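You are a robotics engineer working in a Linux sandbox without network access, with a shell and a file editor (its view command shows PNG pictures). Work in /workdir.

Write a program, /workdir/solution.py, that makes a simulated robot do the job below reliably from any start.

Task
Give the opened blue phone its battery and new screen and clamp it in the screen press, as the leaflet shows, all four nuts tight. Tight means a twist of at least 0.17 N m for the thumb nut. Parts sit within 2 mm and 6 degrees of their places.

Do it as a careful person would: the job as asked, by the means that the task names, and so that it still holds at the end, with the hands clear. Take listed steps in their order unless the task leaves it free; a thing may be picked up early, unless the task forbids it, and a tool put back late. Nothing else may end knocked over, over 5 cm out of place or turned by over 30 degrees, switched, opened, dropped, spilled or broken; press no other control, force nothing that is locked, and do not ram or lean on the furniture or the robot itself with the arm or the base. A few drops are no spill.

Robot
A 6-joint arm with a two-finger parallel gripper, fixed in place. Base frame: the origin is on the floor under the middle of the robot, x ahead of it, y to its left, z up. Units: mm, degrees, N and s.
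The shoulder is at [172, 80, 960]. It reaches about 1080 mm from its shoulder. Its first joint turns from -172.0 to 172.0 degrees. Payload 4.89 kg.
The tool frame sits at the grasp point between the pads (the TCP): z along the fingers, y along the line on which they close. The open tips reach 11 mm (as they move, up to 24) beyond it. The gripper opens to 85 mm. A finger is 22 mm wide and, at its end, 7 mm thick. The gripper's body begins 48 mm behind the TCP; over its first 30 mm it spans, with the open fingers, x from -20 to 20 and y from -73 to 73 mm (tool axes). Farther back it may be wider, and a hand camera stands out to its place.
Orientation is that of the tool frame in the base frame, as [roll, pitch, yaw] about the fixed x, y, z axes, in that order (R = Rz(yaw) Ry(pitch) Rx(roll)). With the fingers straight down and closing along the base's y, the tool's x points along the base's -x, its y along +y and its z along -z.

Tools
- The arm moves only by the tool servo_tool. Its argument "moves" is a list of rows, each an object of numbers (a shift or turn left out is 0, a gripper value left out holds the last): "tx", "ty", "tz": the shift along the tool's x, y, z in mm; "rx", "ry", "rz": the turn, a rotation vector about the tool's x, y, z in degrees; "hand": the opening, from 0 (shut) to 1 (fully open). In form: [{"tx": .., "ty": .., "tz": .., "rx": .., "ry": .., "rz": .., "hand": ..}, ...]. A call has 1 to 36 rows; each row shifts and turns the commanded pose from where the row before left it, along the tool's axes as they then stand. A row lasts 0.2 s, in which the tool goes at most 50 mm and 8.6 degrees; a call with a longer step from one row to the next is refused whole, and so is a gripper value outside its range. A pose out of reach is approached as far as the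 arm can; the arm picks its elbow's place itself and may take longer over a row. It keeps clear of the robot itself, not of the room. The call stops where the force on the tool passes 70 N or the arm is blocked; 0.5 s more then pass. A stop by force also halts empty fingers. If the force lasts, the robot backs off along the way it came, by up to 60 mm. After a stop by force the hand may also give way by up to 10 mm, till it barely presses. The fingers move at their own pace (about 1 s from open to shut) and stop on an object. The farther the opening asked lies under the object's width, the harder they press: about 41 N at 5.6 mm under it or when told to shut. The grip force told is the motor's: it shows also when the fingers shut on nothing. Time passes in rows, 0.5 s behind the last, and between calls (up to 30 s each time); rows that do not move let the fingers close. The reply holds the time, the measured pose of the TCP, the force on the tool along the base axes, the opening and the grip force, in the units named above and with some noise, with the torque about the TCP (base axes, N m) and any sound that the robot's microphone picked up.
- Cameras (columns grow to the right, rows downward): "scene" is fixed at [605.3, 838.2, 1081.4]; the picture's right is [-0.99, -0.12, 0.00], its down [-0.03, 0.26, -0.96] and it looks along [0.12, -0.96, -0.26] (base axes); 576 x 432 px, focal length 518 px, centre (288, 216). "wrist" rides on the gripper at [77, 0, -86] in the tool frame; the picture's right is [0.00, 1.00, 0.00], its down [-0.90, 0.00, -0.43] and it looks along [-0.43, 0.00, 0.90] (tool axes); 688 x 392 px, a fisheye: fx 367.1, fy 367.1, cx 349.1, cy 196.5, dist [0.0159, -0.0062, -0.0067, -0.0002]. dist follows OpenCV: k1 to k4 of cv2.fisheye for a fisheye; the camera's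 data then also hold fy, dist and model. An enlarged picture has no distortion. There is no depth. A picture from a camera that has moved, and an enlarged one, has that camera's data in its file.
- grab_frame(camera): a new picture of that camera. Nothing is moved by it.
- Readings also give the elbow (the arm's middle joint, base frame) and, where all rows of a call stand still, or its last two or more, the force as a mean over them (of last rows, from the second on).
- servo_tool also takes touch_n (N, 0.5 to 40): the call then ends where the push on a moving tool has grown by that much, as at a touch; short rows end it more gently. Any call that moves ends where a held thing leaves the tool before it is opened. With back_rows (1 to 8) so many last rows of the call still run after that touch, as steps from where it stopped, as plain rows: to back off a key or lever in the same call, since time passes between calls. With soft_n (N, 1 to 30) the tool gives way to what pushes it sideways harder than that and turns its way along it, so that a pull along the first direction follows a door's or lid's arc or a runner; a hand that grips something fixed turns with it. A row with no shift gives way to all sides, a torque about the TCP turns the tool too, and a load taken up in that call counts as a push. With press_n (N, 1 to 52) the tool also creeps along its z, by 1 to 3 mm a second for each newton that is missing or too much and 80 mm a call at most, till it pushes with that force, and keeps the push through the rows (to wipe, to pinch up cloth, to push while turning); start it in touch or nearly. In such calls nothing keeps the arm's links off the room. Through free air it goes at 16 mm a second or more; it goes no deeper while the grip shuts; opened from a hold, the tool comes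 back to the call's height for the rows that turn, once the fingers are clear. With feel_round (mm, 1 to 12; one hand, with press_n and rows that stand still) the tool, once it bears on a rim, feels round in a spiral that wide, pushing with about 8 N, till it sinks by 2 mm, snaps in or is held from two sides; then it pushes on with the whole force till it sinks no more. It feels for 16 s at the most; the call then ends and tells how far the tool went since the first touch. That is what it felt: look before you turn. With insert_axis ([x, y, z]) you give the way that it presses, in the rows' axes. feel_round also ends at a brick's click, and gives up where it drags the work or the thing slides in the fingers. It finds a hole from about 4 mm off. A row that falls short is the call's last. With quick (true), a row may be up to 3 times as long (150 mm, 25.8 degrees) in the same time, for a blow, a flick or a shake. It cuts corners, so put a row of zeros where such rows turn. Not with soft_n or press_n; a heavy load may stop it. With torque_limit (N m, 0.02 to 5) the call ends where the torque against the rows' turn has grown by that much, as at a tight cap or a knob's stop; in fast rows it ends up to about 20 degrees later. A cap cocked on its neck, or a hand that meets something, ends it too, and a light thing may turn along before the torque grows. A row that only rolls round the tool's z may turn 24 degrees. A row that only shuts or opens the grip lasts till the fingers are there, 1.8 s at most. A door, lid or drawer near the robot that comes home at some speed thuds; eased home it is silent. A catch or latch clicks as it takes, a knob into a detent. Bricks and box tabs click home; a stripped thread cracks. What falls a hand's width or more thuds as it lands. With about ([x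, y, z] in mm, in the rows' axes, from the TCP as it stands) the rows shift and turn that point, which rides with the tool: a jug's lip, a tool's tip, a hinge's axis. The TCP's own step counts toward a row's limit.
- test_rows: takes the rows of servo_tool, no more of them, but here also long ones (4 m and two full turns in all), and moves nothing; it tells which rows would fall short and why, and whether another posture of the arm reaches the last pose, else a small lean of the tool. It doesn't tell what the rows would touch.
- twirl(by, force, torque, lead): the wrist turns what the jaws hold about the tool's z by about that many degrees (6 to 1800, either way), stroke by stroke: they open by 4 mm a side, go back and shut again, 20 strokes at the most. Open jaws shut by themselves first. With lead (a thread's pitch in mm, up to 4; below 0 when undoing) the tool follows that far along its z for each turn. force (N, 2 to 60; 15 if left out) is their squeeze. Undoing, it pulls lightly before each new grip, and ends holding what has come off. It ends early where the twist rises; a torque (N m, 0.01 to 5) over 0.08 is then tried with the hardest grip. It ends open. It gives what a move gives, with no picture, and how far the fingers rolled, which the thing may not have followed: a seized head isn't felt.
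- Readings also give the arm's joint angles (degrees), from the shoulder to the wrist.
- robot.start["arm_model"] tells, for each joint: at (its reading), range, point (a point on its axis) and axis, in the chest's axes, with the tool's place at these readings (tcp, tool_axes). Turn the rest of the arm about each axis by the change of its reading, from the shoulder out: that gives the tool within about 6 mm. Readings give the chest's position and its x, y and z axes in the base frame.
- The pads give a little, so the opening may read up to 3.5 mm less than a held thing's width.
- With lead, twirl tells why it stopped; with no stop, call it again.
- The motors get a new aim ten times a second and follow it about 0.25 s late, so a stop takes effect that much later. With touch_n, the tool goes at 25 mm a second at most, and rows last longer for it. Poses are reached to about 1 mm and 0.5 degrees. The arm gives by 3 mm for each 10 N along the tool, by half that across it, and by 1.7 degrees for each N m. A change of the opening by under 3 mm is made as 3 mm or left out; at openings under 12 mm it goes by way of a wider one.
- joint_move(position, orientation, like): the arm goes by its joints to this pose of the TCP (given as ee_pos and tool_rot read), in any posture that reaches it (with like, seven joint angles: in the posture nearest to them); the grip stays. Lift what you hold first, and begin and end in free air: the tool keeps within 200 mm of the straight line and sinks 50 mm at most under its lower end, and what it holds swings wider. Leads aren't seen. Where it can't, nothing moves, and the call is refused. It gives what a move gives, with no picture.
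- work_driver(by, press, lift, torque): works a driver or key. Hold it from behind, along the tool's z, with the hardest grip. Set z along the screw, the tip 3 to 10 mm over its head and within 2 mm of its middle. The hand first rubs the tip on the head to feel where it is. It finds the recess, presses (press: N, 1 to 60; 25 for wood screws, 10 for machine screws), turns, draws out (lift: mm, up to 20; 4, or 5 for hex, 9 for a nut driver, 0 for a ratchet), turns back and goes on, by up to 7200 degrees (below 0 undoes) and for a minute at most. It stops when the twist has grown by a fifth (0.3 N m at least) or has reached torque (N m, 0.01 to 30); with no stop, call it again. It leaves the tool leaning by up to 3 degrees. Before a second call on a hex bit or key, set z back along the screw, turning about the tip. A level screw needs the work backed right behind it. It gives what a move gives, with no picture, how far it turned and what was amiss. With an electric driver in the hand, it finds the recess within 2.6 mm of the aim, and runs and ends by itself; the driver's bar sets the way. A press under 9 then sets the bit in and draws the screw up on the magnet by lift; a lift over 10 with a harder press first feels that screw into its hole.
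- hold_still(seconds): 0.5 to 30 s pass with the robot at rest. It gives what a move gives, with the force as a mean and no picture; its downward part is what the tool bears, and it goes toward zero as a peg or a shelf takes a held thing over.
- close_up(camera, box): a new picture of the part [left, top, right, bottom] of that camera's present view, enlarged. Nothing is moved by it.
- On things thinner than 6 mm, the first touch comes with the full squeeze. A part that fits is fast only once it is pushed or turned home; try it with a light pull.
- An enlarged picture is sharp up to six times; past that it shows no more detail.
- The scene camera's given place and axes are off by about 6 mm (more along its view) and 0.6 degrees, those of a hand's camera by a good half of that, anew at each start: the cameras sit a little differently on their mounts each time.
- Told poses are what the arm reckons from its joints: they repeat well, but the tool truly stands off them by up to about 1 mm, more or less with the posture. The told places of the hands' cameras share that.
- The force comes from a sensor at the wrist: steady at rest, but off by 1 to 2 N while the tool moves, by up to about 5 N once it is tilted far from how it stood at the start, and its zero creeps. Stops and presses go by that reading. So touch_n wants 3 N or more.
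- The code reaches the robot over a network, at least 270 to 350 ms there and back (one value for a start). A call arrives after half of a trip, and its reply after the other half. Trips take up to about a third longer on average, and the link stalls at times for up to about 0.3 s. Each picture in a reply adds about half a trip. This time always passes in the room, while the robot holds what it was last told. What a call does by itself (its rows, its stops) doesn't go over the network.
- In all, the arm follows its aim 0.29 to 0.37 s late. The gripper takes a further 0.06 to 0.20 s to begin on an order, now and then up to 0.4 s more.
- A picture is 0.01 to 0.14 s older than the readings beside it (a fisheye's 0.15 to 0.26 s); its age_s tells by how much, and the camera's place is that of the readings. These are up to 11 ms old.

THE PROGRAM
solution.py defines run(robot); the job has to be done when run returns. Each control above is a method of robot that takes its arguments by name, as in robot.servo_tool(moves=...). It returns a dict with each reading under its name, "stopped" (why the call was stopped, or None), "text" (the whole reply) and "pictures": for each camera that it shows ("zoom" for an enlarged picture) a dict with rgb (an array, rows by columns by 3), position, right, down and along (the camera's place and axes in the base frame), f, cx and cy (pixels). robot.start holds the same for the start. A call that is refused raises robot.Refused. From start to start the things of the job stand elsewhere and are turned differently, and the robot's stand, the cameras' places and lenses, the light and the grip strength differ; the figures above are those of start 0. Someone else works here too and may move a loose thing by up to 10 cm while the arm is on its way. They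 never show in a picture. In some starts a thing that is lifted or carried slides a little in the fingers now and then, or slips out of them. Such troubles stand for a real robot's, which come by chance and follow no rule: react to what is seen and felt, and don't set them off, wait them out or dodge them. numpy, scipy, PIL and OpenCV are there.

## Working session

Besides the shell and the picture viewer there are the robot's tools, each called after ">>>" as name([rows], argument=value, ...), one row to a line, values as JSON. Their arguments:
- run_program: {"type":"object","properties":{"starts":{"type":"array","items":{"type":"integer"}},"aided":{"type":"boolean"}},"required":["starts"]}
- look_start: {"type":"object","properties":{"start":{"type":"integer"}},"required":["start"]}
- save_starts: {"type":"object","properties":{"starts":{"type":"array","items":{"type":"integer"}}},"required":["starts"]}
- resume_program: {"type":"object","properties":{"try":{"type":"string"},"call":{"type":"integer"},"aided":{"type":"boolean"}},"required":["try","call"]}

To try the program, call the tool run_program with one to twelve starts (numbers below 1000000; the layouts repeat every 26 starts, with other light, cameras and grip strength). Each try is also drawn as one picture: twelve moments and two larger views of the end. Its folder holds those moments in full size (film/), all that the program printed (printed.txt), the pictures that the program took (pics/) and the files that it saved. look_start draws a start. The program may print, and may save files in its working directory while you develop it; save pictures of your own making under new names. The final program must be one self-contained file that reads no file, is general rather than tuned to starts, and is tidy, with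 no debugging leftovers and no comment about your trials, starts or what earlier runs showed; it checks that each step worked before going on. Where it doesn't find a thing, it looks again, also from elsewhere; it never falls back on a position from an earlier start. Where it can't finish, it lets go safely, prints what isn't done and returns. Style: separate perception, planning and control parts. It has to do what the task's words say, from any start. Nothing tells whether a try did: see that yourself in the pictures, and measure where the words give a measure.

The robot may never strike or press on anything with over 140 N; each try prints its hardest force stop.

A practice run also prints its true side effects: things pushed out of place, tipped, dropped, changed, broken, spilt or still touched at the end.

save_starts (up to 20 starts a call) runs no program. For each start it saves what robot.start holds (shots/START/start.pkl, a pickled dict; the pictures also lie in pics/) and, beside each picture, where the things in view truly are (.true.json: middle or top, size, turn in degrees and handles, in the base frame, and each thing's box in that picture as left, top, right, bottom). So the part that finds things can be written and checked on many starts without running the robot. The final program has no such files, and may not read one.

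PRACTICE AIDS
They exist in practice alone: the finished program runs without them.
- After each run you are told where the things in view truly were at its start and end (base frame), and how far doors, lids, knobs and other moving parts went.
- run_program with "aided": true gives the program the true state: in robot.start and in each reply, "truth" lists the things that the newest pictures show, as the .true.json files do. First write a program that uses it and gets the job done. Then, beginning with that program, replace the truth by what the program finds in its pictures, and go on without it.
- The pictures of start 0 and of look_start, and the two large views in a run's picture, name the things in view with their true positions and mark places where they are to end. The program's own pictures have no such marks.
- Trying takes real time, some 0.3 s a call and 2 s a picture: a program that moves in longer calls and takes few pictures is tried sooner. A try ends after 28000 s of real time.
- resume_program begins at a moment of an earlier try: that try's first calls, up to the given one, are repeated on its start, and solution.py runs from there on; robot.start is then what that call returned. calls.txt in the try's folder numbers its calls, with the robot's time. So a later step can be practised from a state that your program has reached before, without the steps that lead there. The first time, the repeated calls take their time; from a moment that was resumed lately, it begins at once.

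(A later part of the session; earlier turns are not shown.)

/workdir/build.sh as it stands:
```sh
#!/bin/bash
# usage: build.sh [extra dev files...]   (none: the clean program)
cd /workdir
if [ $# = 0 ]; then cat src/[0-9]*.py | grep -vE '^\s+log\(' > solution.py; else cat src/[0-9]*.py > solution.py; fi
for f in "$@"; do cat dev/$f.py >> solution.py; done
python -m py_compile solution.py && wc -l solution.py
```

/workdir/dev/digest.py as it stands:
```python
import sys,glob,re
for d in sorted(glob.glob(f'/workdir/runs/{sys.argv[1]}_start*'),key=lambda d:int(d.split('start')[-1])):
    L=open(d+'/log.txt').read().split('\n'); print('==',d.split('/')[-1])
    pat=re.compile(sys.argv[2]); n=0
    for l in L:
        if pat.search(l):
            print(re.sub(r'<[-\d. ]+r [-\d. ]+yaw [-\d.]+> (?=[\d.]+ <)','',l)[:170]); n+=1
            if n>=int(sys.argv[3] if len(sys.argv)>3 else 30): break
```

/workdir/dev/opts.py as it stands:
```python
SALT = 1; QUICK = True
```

```bash
cd /workdir; cp -r src src_v28; python dev/digest.py 028 'TROUBLE|plan rescue|plan shove|plan drag|plan hook|caught|Stopped|clamped|END|torque grew|in place' 60 | cut -c1-170; for d in runs/028_start*; do echo $d $(grep "turned" $d/log.txt | tail -8 | awk '{printf "%s/%s ", $3, $4}') n=$(grep -c "turned" $d/log.txt); done
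```

```text
== 028_start52
The phone is clamped in the press.
[1278s] END real 2114.01 cpu 47.35 at 00:55:35
== 028_start53
[246s] caught <-0.46 -0.11 -1.40 r 0.0 0.1 yaw 0.07> [ 0.5 -0.3 -0.1]
The phone is clamped in the press.
[1268s] END real 2051.02 cpu 77.69 at 00:54:31
== 028_start54
[258s] TROUBLE Trouble('the opened phone is no longer under the hand')
[578s] caught <-0.09 0.44 -3.08 r -0.2 -0.1 yaw 0.11> [-0.1 -1.1  0.5]
The phone is clamped in the press.
[1520s] END real 2414.84 cpu 73.48 at 00:59:59
== 028_start55
[98s] TROUBLE Trouble('the end stop is no longer under the hand')
The phone is clamped in the press.
[1614s] END real 2536.02 cpu 80.07 at 01:02:37
== 028_start56
[507s] TROUBLE Trouble('the clamp bar is no longer under the hand')
The phone is clamped in the press.
[2279s] END real 3625.2 cpu 90.13 at 01:20:14
== 028_start57
The phone is clamped in the press.
[1277s] END real 2030.48 cpu 50.56 at 00:54:46
== 028_start58
[181s] TROUBLE Trouble('the thick pad is no longer under the hand')
[525s] plan hook <1000.64 -256.28 770.99 r 18.9 163.0 yaw 166.77> (-13.23264382848356, array([  0., -16.,   0.])) <961.68 -202.07 751.50 r 0.0 0.0 yaw 116.93>
[655s] plan hook <1038.84 -402.08 767.94 r 158.0 -20.0 yaw -14.42> (165.5789603966691, array([ 0., 48., -0.])) <989.96 -439.76 751.64 r -0.0 -0.0 yaw -139.29>
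[727s] plan hook <971.67 -407.79 770.99 r 171.0 -24.9 yaw -16.59> (163.4071721163579, array([ 0., 24., -0.])) <926.39 -457.30 751.59 r -0.0 -0.0 yaw -127.17>
[855s] caught <-0.19 -0.01 -3.82 r 0.2 0.1 yaw 0.16> [ 0.3 -0.1  1.4]
[884s] plan rescue thumb nut w 24.0 bite 10 slack 8 (88.4265513311486, array([-0.38,  8.  ,  0.  ])) (-30.000000000000036, array([ 0.  , 17.24, -0.  ])) <800.49 -302.57 7
The phone is clamped in the press.
[1637s] END real 2344.83 cpu 106.95 at 01:00:00
== 028_start59
[215s] caught <-0.15 0.50 -1.45 r 0.0 0.4 yaw -0.20> [-0.1  0.1  0.2]
[220s] caught <-0.23 0.15 -1.34 r -0.1 -0.2 yaw 0.30> [-0.1 -0.4  1.3]
[286s] TROUBLE Trouble('the part slipped out of the fingers')
[359s] plan rescue flat battery w 66.0 bite 4 slack 4 (-135.1563440228125, array([-0.25,  0.  ,  0.  ])) (-59.999999999999986, array([  0. , -12.3,   0. ])) <683.77 -468.
[479s] TROUBLE Trouble('the part slipped out of the fingers')
[548s] plan shove new screen [<574.39 -287.17 778.90 r 68.9 -166.3 yaw -135.00>, <623.89 -336.67 778.90 r 68.9 -166.3 yaw -135.00>]
[620s] plan drag new screen [<618.72 -358.03 770.61 r 68.9 166.3 yaw 135.00>, <668.22 -407.53 770.61 r 68.9 166.3 yaw 135.00>]
[842s] TROUBLE Trouble('the part slipped out of the fingers')
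[954s] caught <0.11 -0.22 -3.09 r -0.0 -0.2 yaw -0.04> [ 0.  -0.3  1.2]
The phone is clamped in the press.
[1683s] END real 2384.49 cpu 156.73 at 00:59:32
== 028_start60
[297s] TROUBLE Trouble('the part slipped out of the fingers')
[345s] plan shove new screen [<690.13 62.74 777.80 r 109.6 -142.8 yaw -105.00>, <757.75 44.62 777.80 r 109.6 -142.8 yaw -105.00>]
[418s] plan drag new screen [<785.52 16.82 769.82 r 109.6 -142.8 yaw -105.00>, <853.14 -1.30 769.82 r 109.6 -142.8 yaw -105.00>]
[515s] TROUBLE Trouble('the part slipped out of the fingers')
[722s] plan hook <958.02 -405.18 770.80 r 174.3 -18.2 yaw -11.91> (168.08936198836, array([ 0., 20., -0.])) <941.88 -339.19 751.29 r 0.0 0.0 yaw 97.37>
[1095s] plan rescue thumb nut w 24.0 bite 10 slack 8 (-90.06870138529717, array([-0.5, -8. ,  0. ])) (-30.00000000000003, array([  0.  , -16.89,   0.  ])) <787.07 -420.58
The phone is clamped in the press.
[1626s] END real 2400.7 cpu 138.46 at 01:00:59
== 028_start61
[537s] caught <-0.53 -0.17 -2.95 r -0.1 -0.0 yaw 0.20> [0.  0.5 0.6]
The phone is clamped in the press.
[1286s] END real 2091.69 cpu 48.72 at 00:55:12
== 028_start62
[223s] TROUBLE Trouble('the thick pad is no longer under the hand')
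[618s] caught <0.11 -0.31 -3.23 r -0.3 -0.4 yaw 0.07> [ 0.  -0.3  0.2]
[623s] caught <0.12 0.81 -3.13 r 0.1 -0.2 yaw 0.07> [-0.5  1.9  8.3]
[628s] caught <0.02 0.79 -3.43 r 0.1 0.2 yaw 0.07> [ 0.4 -0.1  0.9]
[675s] caught <0.23 0.46 -3.27 r 0.0 -0.0 yaw -0.18> [0.3 0.1 0.4]
The phone is clamped in the press.
[1436s] END real 2193.08 cpu 78.74 at 00:56:22
== 028_start63
[382s] TROUBLE Trouble('the part slipped out of the fingers')
[505s] TROUBLE Trouble('the top pad is not where it was')
The phone is clamped in the press.
[1461s] END real 2165.22 cpu 90.75 at 00:57:02
runs/028_start52 28.0/0.32 16.0/0.23 28.0/0.25 4.0/0.31 28.0/0.28 16.0/0.28 4.0/0.25 4.0/0.27 n=24
runs/028_start53 12.0/0.27 8.0/0.26 12.0/0.3 12.0/0.24 16.0/0.26 8.0/0.31 12.0/0.26 16.0/0.35 n=20
runs/028_start54 28.0/0.29 32.0/0.24 4.0/0.23 28.0/0.29 4.0/0.24 4.0/0.23 4.0/0.26 28.0/0.3 n=28
runs/028_start55 12.0/0.25 20.0/0.23 16.0/0.21 4.0/0.22 12.0/0.23 24.0/0.21 16.0/0.27 4.0/0.28 n=40
runs/028_start56 16.0/0.23 12.0/0.21 16.0/0.24 12.0/0.2 16.0/0.22 12.0/0.19 16.0/0.22 12.0/0.22 n=76
runs/028_start57 8.0/0.26 8.0/0.24 36.0/0.23 4.0/0.23 12.0/0.27 12.0/0.27 4.0/0.28 32.0/0.28 n=20
runs/028_start58 4.0/0.24 12.0/0.25 24.0/0.24 4.0/0.27 24.0/0.26 16.0/0.24 4.0/0.32 4.0/0.25 n=20
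runs/028_start59 8.0/0.27 20.0/0.25 4.0/0.3 8.0/0.26 12.0/0.23 4.0/0.24 4.0/0.41 8.0/0.25 n=20
runs/028_start60 4.0/0.24 20.0/0.31 28.0/0.25 24.0/0.28 4.0/0.26 20.0/0.27 4.0/0.31 4.0/0.26 n=20
runs/028_start61 4.0/0.29 32.0/0.27 32.0/0.33 28.0/0.29 4.0/0.3 4.0/0.29 4.0/0.26 28.0/0.34 n=20
runs/028_start62 4.0/0.27 20.0/0.33 4.0/0.27 4.0/0.25 24.0/0.29 4.0/0.27 4.0/0.27 8.0/0.24 n=20
runs/028_start63 4.0/0.34 4.0/0.24 16.0/0.34 20.0/0.28 4.0/0.37 8.0/0.24 16.0/0.25 4.0/0.29 n=20
```

```bash
cd /workdir; grep "turned" runs/028_start56/log.txt | awk '{printf "%s/%s/%s  ", $3, $4,$5; if (NR%4==0) print ""}'; grep "  turn" runs/028_start56/log.txt | tail -30 | cut -c1-80;  grep "turned" runs/028_start52/log.txt | awk '{printf "%s/%s/%s  ", $3, $4,$5; if (NR%4==0) print ""}'; grep "  turn" runs/028_start52/log.txt | tail -32 | cut -c1-80; grep -h "placed flat\|placed new" runs/028_start*/log.txt | cut -c1-100
```

```text
34.67/0.03/20.7  34.67/0.06/20.9  35.5/0.03/20.9  35.5/0.03/20.4  
43.33/0.12/20.9  39.17/0.09/20.5  45.0/0.11/20.5  33.33/0.06/21.0  
35.67/0.22/20.8  35.0/0.15/21.0  36.33/0.22/21.1  37.5/0.16/20.8  
36.0/0.21/21.1  34.67/0.22/20.5  36.0/0.21/21.0  34.17/0.2/21.0  
8.0/0.24/21.0  36.0/0.21/20.4  36.0/0.21/20.8  40.0/0.19/21.1  
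36.0/0.21/20.3  8.0/0.24/20.2  36.0/0.2/21.1  4.0/0.24/20.2  
40.0/0.24/21.1  8.0/0.23/20.8  36.0/0.22/20.1  4.0/0.24/21.0  
36.0/0.2/21.3  36.0/0.22/21.0  40.0/0.21/20.6  36.0/0.21/20.7  
12.0/0.21/20.9  36.0/0.18/20.8  12.0/0.22/20.9  8.0/0.23/20.4  
12.0/0.23/20.7  12.0/0.24/21.2  12.0/0.21/20.8  8.0/0.24/21.0  
12.0/0.22/20.7  36.0/0.18/20.7  36.0/0.2/20.6  8.0/0.23/20.8  
12.0/0.21/20.8  12.0/0.21/20.8  16.0/0.25/21.0  8.0/0.23/20.7  
36.0/0.18/20.8  36.0/0.19/21.3  16.0/0.22/21.1  8.0/0.21/20.3  
12.0/0.25/20.6  12.0/0.21/20.9  20.0/0.2/20.4  8.0/0.22/20.8  
36.0/0.19/21.0  16.0/0.2/21.3  16.0/0.23/21.2  36.0/0.19/20.4  
16.0/0.21/21.0  36.0/0.19/21.1  16.0/0.22/20.8  12.0/0.22/20.8  
16.0/0.19/21.0  12.0/0.2/20.9  16.0/0.24/20.7  8.0/0.19/21.1  
16.0/0.23/21.1  12.0/0.21/20.5  16.0/0.24/20.9  12.0/0.2/20.9  
16.0/0.22/21.2  12.0/0.19/20.6  16.0/0.22/20.8  12.0/0.22/21.2  
[2158s]   turn 4.0 0.06 [1.7 0.4 0.2]
[2159s]   turn 4.0 0.19 [0.9 0.3 1.2]
[2174s]   turn 4.0 0.07 [1.2 0.3 0.2]
[2175s]   turn 4.0 0.04 [ 1.3 -0.3  0.5]
[2176s]   turn 4.0 0.17 [1.9 0.5 0.7]
[2177s]   turn 4.0 0.23 [1.1 0.3 1. ]
[2187s]   turn 4.0 0.08 [1.3 0.3 0.4]
[2188s]   turn 4.0 0.08 [0.8 0.2 1. ]
[2190s]   turn 4.0 0.21 [1.4 0.2 0.6]
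[2199s]   turn 4.0 0.07 [0.8 0.3 0.7]
[2200s]   turn 4.0 0.02 [1.6 0.  0.5]
[2202s]   turn 4.0 0.13 [0.9 0.1 0.8]
[2203s]   turn 4.0 0.24 [1.7 0.2 0.4]
[2213s]   turn 4.0 0.06 [-1.6  1.6  2.2]
[2214s]   turn 4.0 0.18 [-0.7  1.5  0.1]
[2215s]   turn 4.0 0.2 [0.2 2.3 0.5]
[2230s]   turn 4.0 0.04 [0.7 0.5 0.4]
[2231s]   turn 4.0 -0.01 [ 1.5 -0.5  1.1]
[2233s]   turn 4.0 0.15 [1.3 0.1 1. ]
[2234s]   turn 4.0 0.22 [1.2 0.3 0.1]
[2244s]   turn 4.0 0.07 [0.5 0.4 1. ]
[2245s]   turn 4.0 0.07 [0.6 0.6 1.5]
[2246s]   turn 4.0 0.19 [0.9 0.  0.6]
[2256s]   turn 4.0 0.06 [0.5 1.  0.1]
[2257s]   turn 4.0 0.04 [1.  0.1 0.8]
[2258s]   turn 4.0 0.12 [1.5 0.1 0.8]
[2260s]   turn 4.0 0.22 [1.  0.4 1.3]
[2270s]   turn 4.0 0.05 [-1.4  1.3  1.3]
[2271s]   turn 4.0 0.13 [-2.7  1.   1.2]
[2272s]   turn 4.0 0.22 [-1.   1.7  1.3]
36.0/0.02/31.3  35.5/0.02/32.1  35.5/0.04/31.4  35.5/0.05/31.7  
45.83/0.08/31.9  35.0/0.06/31.7  40.83/0.15/31.8  34.17/0.16/32.0  
24.5/0.25/31.7  34.17/0.17/31.8  21.33/0.24/31.4  27.5/0.23/31.4  
24.0/0.26/32.0  14.17/0.23/31.6  24.0/0.23/31.9  4.0/0.23/32.4  
28.0/0.32/31.9  16.0/0.23/32.0  28.0/0.25/31.9  4.0/0.31/32.5  
28.0/0.28/31.4  16.0/0.28/31.4  4.0/0.25/31.9  4.0/0.27/32.2  
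[1172s]   turn 4.0 0.19 [ 1.  -0.1  3.4]
[1173s]   turn 4.0 0.15 [ 0.5 -1.2  1.9]
[1174s]   turn 4.0 0.1 [ 0.5 -0.5  2.4]
[1176s]   turn 4.0 0.05 [ 0.4 -1.2  2.2]
[1177s]   turn 4.0 0.09 [ 1.4 -1.3  1.3]
[1178s]   turn 4.0 0.21 [-0.2 -0.6  1.2]
[1179s]   turn 4.0 0.32 [ 1.  -0.9  1.6]
[1188s]   turn 4.0 0.06 [ 0.7 -1.   1.5]
[1190s]   turn 4.0 0.05 [ 0.5 -0.2  1. ]
[1191s]   turn 4.0 0.13 [ 1.3 -0.6  1.8]
[1192s]   turn 4.0 0.23 [-0.3 -1.   1.9]
[1201s]   turn 4.0 0.19 [ 3.8 -3.2  1.6]
[1202s]   turn 4.0 0.17 [ 4.4 -2.9  1. ]
[1204s]   turn 4.0 0.12 [ 2.8 -3.7  1.3]
[1205s]   turn 4.0 0.06 [ 3.3 -3.3  1.6]
[1206s]   turn 4.0 0.1 [ 1.  -1.1  1.3]
[1207s]   turn 4.0 0.21 [ 0.5 -1.2  2. ]
[1208s]   turn 4.0 0.25 [ 0.6 -1.4  0.9]
[1218s]   turn 4.0 0.31 [ 0.1 -1.2  1.8]
[1232s]   turn 4.0 0.18 [ 0.8 -1.6  1.1]
[1233s]   turn 4.0 0.15 [ 0.1 -1.1  1.7]
[1234s]   turn 4.0 0.12 [-0.3 -1.2  2.5]
[1235s]   turn 4.0 0.07 [ 0.7 -1.1  0.8]
[1236s]   turn 4.0 0.02 [-0.3 -0.9  2.4]
[1238s]   turn 4.0 0.17 [ 0.9 -1.2  2.1]
[1239s]   turn 4.0 0.28 [ 0.5 -0.7  1.3]
[1248s]   turn 4.0 0.1 [ 0.2 -0.9  2.7]
[1250s]   turn 4.0 0.02 [-1.1 -0.9  2.1]
[1251s]   turn 4.0 0.14 [-0.8 -0.4  3.4]
[1252s]   turn 4.0 0.28 [ 0.2 -0.9  1.7]
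[1261s]   turn 4.0 0.25 [ 4.2 -2.8  2.2]
[1271s]   turn 4.0 0.27 [ 0.2 -1.1  1.8]
[290s] placed flat battery <-0.14 -0.03 0.53 r 0.1 0.1 yaw -0.03> 0.99
[334s] placed new screen <0.03 0.14 -0.38 r 0.2 -0.0 yaw -0.11> 0.91
[328s] placed flat battery <0.00 -0.22 1.41 r -0.1 -0.0 yaw 0.12> 0.95
[383s] placed new screen <-0.07 0.45 -0.17 r 0.2 0.1 yaw 0.13> 0.9
[411s] placed flat battery <0.18 -0.13 0.96 r -0.0 0.0 yaw -0.12> 0.97
[467s] placed new screen <0.07 -0.06 -0.34 r 0.2 -0.1 yaw 0.02> 0.94
[368s] placed flat battery <-0.26 -0.15 0.73 r -0.0 0.0 yaw -0.16> 0.98
[413s] placed new screen <-0.29 0.49 -0.27 r 0.2 0.1 yaw -0.06> 0.91
[370s] placed flat battery <0.09 -0.04 1.19 r 0.1 0.0 yaw -0.08> 0.94
[416s] placed new screen <0.06 -0.13 -0.25 r -0.2 -0.1 yaw -0.12> 0.88
[286s] placed flat battery <-0.16 -0.24 0.27 r 0.2 0.1 yaw 0.03> 0.93
[346s] placed new screen <0.07 0.17 -0.31 r 0.2 0.0 yaw 0.06> 0.89
[407s] placed flat battery <0.15 -0.24 0.65 r -0.1 -0.0 yaw -0.14> 0.98
[446s] placed new screen <-0.28 -0.08 -0.46 r 0.1 0.1 yaw -0.15> 0.99
[461s] placed flat battery <-0.13 -0.16 1.07 r -0.0 -0.0 yaw -0.08> 0.96
[768s] placed new screen <-0.05 0.20 -0.30 r 0.2 -0.0 yaw 0.00> 0.91
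[281s] placed flat battery <-0.03 0.03 0.88 r -0.0 0.1 yaw 0.11> 0.94
[613s] placed new screen <0.13 0.06 -0.36 r 0.1 0.1 yaw -0.05> 0.97
[308s] placed flat battery <0.09 -0.28 0.48 r 0.3 0.0 yaw -0.14> 0.99
[342s] placed new screen <-0.01 0.21 -0.19 r 0.3 0.1 yaw 0.04> 0.97
[434s] placed flat battery <-0.14 0.06 0.63 r 0.1 -0.0 yaw 0.06> 0.99
[492s] placed new screen <0.12 0.16 -0.33 r 0.3 0.1 yaw -0.03> 0.91
[358s] placed flat battery <0.08 0.36 0.82 r -0.0 0.0 yaw -0.17> 0.98
[470s] placed new screen <-0.17 0.13 -0.21 r 0.2 0.0 yaw -0.10> 0.98
```

View /workdir/runs/028_start56/film.png

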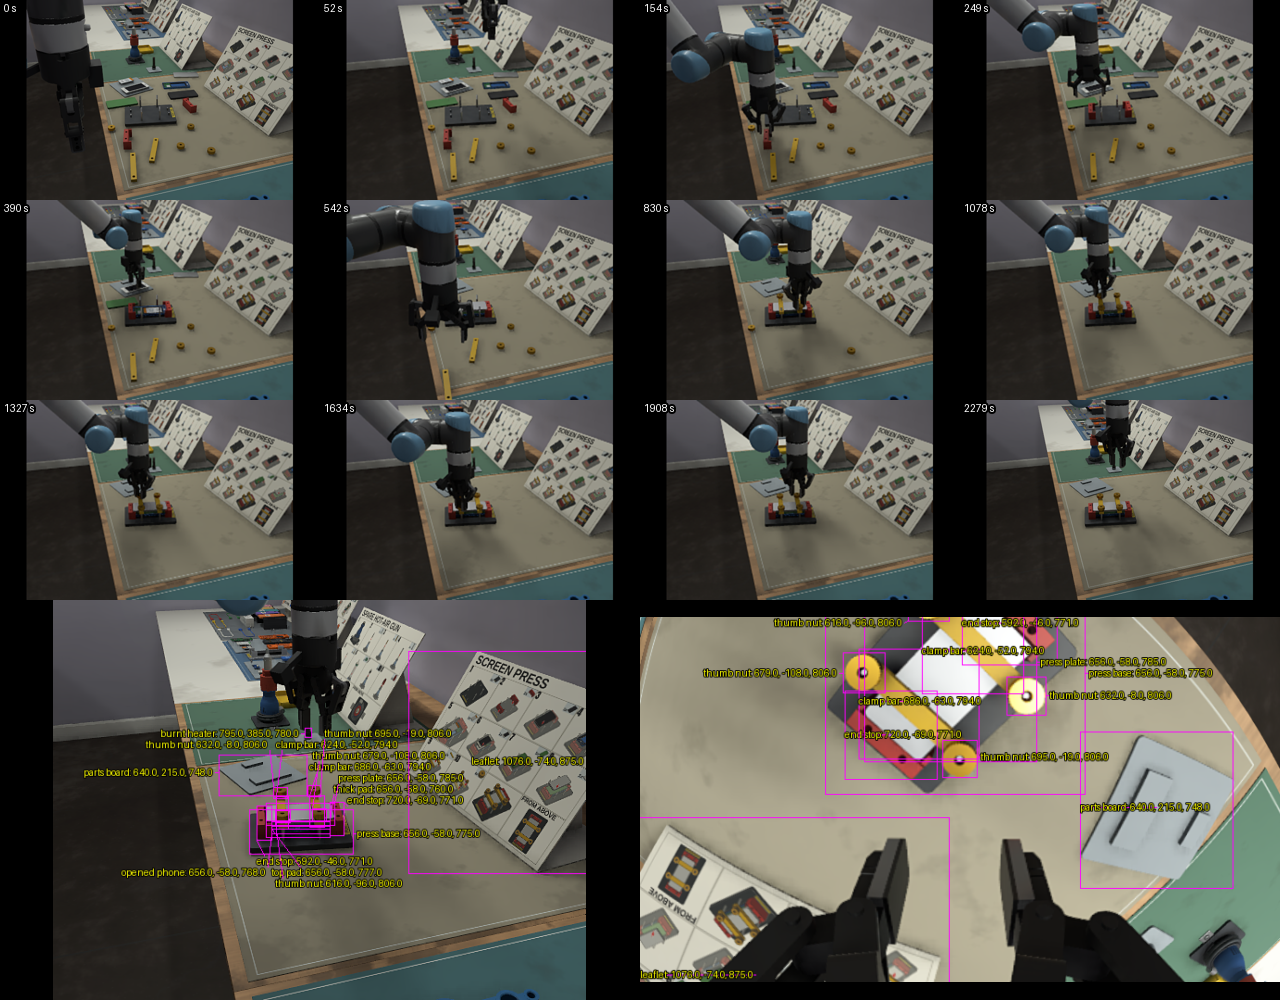

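```bash
cd /workdir; for d in runs/0[12]*_start*; do [ -f $d/log.txt ] && echo $(grep "gripped 23" $d/log.txt | head -1 | awk '{print $4}') ${d##*start}; done | awk 'NF==2' | sort -n | uniq | awk '!s[$2]++' | tr '\n' ';'; echo; cat dev/x_tight.py | head -60; ls runs | wc -l
```

```text
15.9 14;16.0 6;17.3 3;17.8 18;18.5 13;19.5 22;20.3 56;21.4 9;21.6 1;22.3 34;22.5 2;22.8 8;23.3 55;23.9 0;26.8 5;29.2 57;30.0 61;30.7 24;31.0 40;31.0 48;31.2 10;32.0 47;32.1 52;32.7 60;32.8 32;33.1 54;33.5 59;34.0 41;34.1 43;34.5 26;34.5 33;35.2 11;35.6 4;37.6 12;37.7 62;39.0 53;39.6 7;43.8 63;44.3 37;44.6 58;
def run(robot):
    job = resumed(robot, '018_start14'); arm = job.arm
    nuts = [t for t in job.scene.things if t.kind is NUT]
    log(brief(robot))
    def goto(i, roll=-100):
        p = [t for t in truth(robot) if t['name'] == 'thumb nut'][i]['centre']
        swing = job.reach.solve(hand_pose(p, 0))[0]
        at = hand_pose(np.r_[p[:2], 813 + tip_reach(24) - NUT.bite], swing - roll)
        arm.travel(at.raised(16), at.p[2] + 16, 33); arm.move(at); return at
    for rnd, (n, st) in enumerate([(1, 120), (1, 40), (2, 15), (2, 15), (2, 15), (2, 15), (2, 15), (2, 15), (2, 15)]):
        for i in range(4):
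            at = goto(i); arm.jaws(0); tq = []
            for k in range(n):
                arm.roll(st, at.p); tq.append(arm.reply['ft_torque'][2])
            f = arm.force
            arm.jaws(33); a = brief(robot); robot.hold_still(seconds=2); b = brief(robot)
            log(rnd, i, tq, f, a, '' if a == b else '\n      THEN ' + b)
86
```

```bash
cd /workdir; for s in 14 6 3 18 13 22 9; do for d in runs/*_start$s; do [ -f $d/log.txt ] && echo $d "g:" $(grep "gripped 23" $d/log.txt | awk '{print $4}' | head -4) "| n=$(grep -c 'turned' $d/log.txt)" $(grep "turned" $d/log.txt | tail -4 | cut -d' ' -f3-7 | tr '\n' ';' | cut -c1-160); done; done
```

```text
runs/018_start14 g: 15.9 16.1 16.1 16.9 | n=0
runs/021_start14 g: | n=0
runs/022_start14 g: | n=0
runs/026_start14 g: 28.3 27.3 27.9 28.0 | n=0
runs/018_start6 g: 16.0 16.4 21.3 20.8 | n=0
runs/025_start6 g: 26.9 27.2 26.2 | n=0
runs/026_start6 g: 27.0 27.0 26.4 26.7 | n=0
runs/016_start3 g: 17.3 | n=3 off [ 0.06 -0.33 ;off [-0.13 -0.22 5.07];off [ 0.39 -0.45 ;
runs/025_start3 g: 44.4 44.1 43.5 43.9 | n=0
runs/018_start18 g: 17.8 17.6 19.7 17.3 | n=0
runs/026_start18 g: | n=0
runs/018_start13 g: 18.5 18.7 | n=0
runs/018_start22 g: 19.5 18.8 19.0 | n=0
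runs/026_start22 g: 32.8 32.1 33.0 | n=0
runs/018_start9 g: 21.4 25.7 25.1 21.2 | n=0
runs/025_start9 g: 43.8 43.7 43.3 | n=0
runs/026_start9 g: 43.6 44.1 43.8 43.9 | n=0
```

```bash
cd /workdir; for d in runs/02[3-8]_start*; do [ -f $d/log.txt ] && echo $(grep "gripped 2[34]" $d/log.txt | head -1 | awk '{print $4}') ${d##*start}; done | awk 'NF==2' | sort -n | awk '!s[$2]++' | tr '\n' ';'; echo; for d in runs/02[348]_start*; do  echo $d $(grep "turned" $d/log.txt | tail -1 | awk '{print $NF}') $(grep -c turned $d/log.txt); done | sort -k2 -n | head -8; grep -h "  turn" runs/028_start55/log.txt | tail -24 | cut -c1-70
```

```text
20.3 56;21.6 1;22.5 2;22.8 34;22.8 8;23.3 55;26.5 5;26.9 6;28.3 14;30.0 61;30.1 57;30.7 24;31.0 40;31.0 48;31.2 10;32.0 47;32.1 52;32.5 60;32.8 22;32.8 32;33.1 54;33.5 59;34.0 41;34.1 43;34.5 26;34.5 33;35.2 11;35.6 4;37.6 12;37.9 62;39.0 53;39.6 7;40.3 0;43.6 9;43.8 63;44.3 37;44.4 3;44.6 58;
runs/024_start28 0
runs/024_start38 0
runs/024_start44 0
runs/024_start50 0
runs/028_start56 21.2 76
runs/024_start34 23.2 52
runs/028_start55 23.6 40
runs/028_start61 30.0 20
[1520s]   turn 4.0 0.13 [-0.3 -0.2  0.5]
[1522s]   turn 4.0 0.09 [ 0.6 -0.4  0.3]
[1523s]   turn 4.0 0.07 [ 0.6 -0.2  0.2]
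[1524s]   turn 4.0 0.14 [0.2 0.  0.3]
[1525s]   turn 4.0 0.23 [ 0.7 -0.1  0.2]
[1535s]   turn 4.0 0.08 [ 0.9 -0.3  0.6]
[1536s]   turn 4.0 0.03 [ 0.3 -0.1  0.3]
[1538s]   turn 4.0 0.15 [ 0.6 -0.1 -0.2]
[1539s]   turn 4.0 0.21 [0.7 0.4 0.1]
[1549s]   turn 4.0 0.22 [ 1.5 -0.5  0. ]
[1564s]   turn 4.0 0.03 [ 0.2 -0.2 -0.1]
[1565s]   turn 4.0 0.11 [ 1.  -0.8  0.2]
[1566s]   turn 4.0 0.23 [ 0.3 -0.2  0.2]
[1576s]   turn 4.0 0.15 [-3.7  0.9  0.2]
[1577s]   turn 4.0 0.08 [-3.1  1.4  1.6]
[1579s]   turn 4.0 0.04 [-1.8  1.9 -0.3]
[1580s]   turn 4.0 0.1 [-2.2  1.9 -0.4]
[1581s]   turn 4.0 0.2 [-2.1  2.  -0.1]
[1582s]   turn 4.0 0.21 [-2.6  1.1 -0.1]
[1593s]   turn 4.0 0.13 [0.2 0.1 0.3]
[1594s]   turn 4.0 0.09 [ 0.2 -0.3  0.6]
[1596s]   turn 4.0 0.14 [ 0.3 -0.1  0. ]
[1597s]   turn 4.0 0.27 [ 0.1 -0.2  0.3]
[1607s]   turn 4.0 0.28 [ 0.9 -0.2  0.4]
```

```bash
cd /workdir; echo "SALT = 2; QUICK = True" > dev/opts.py; sed -i 's/most=9/most=12/' dev/inject.py; ./build.sh debug opts inject
```

```text
2360 solution.py
```

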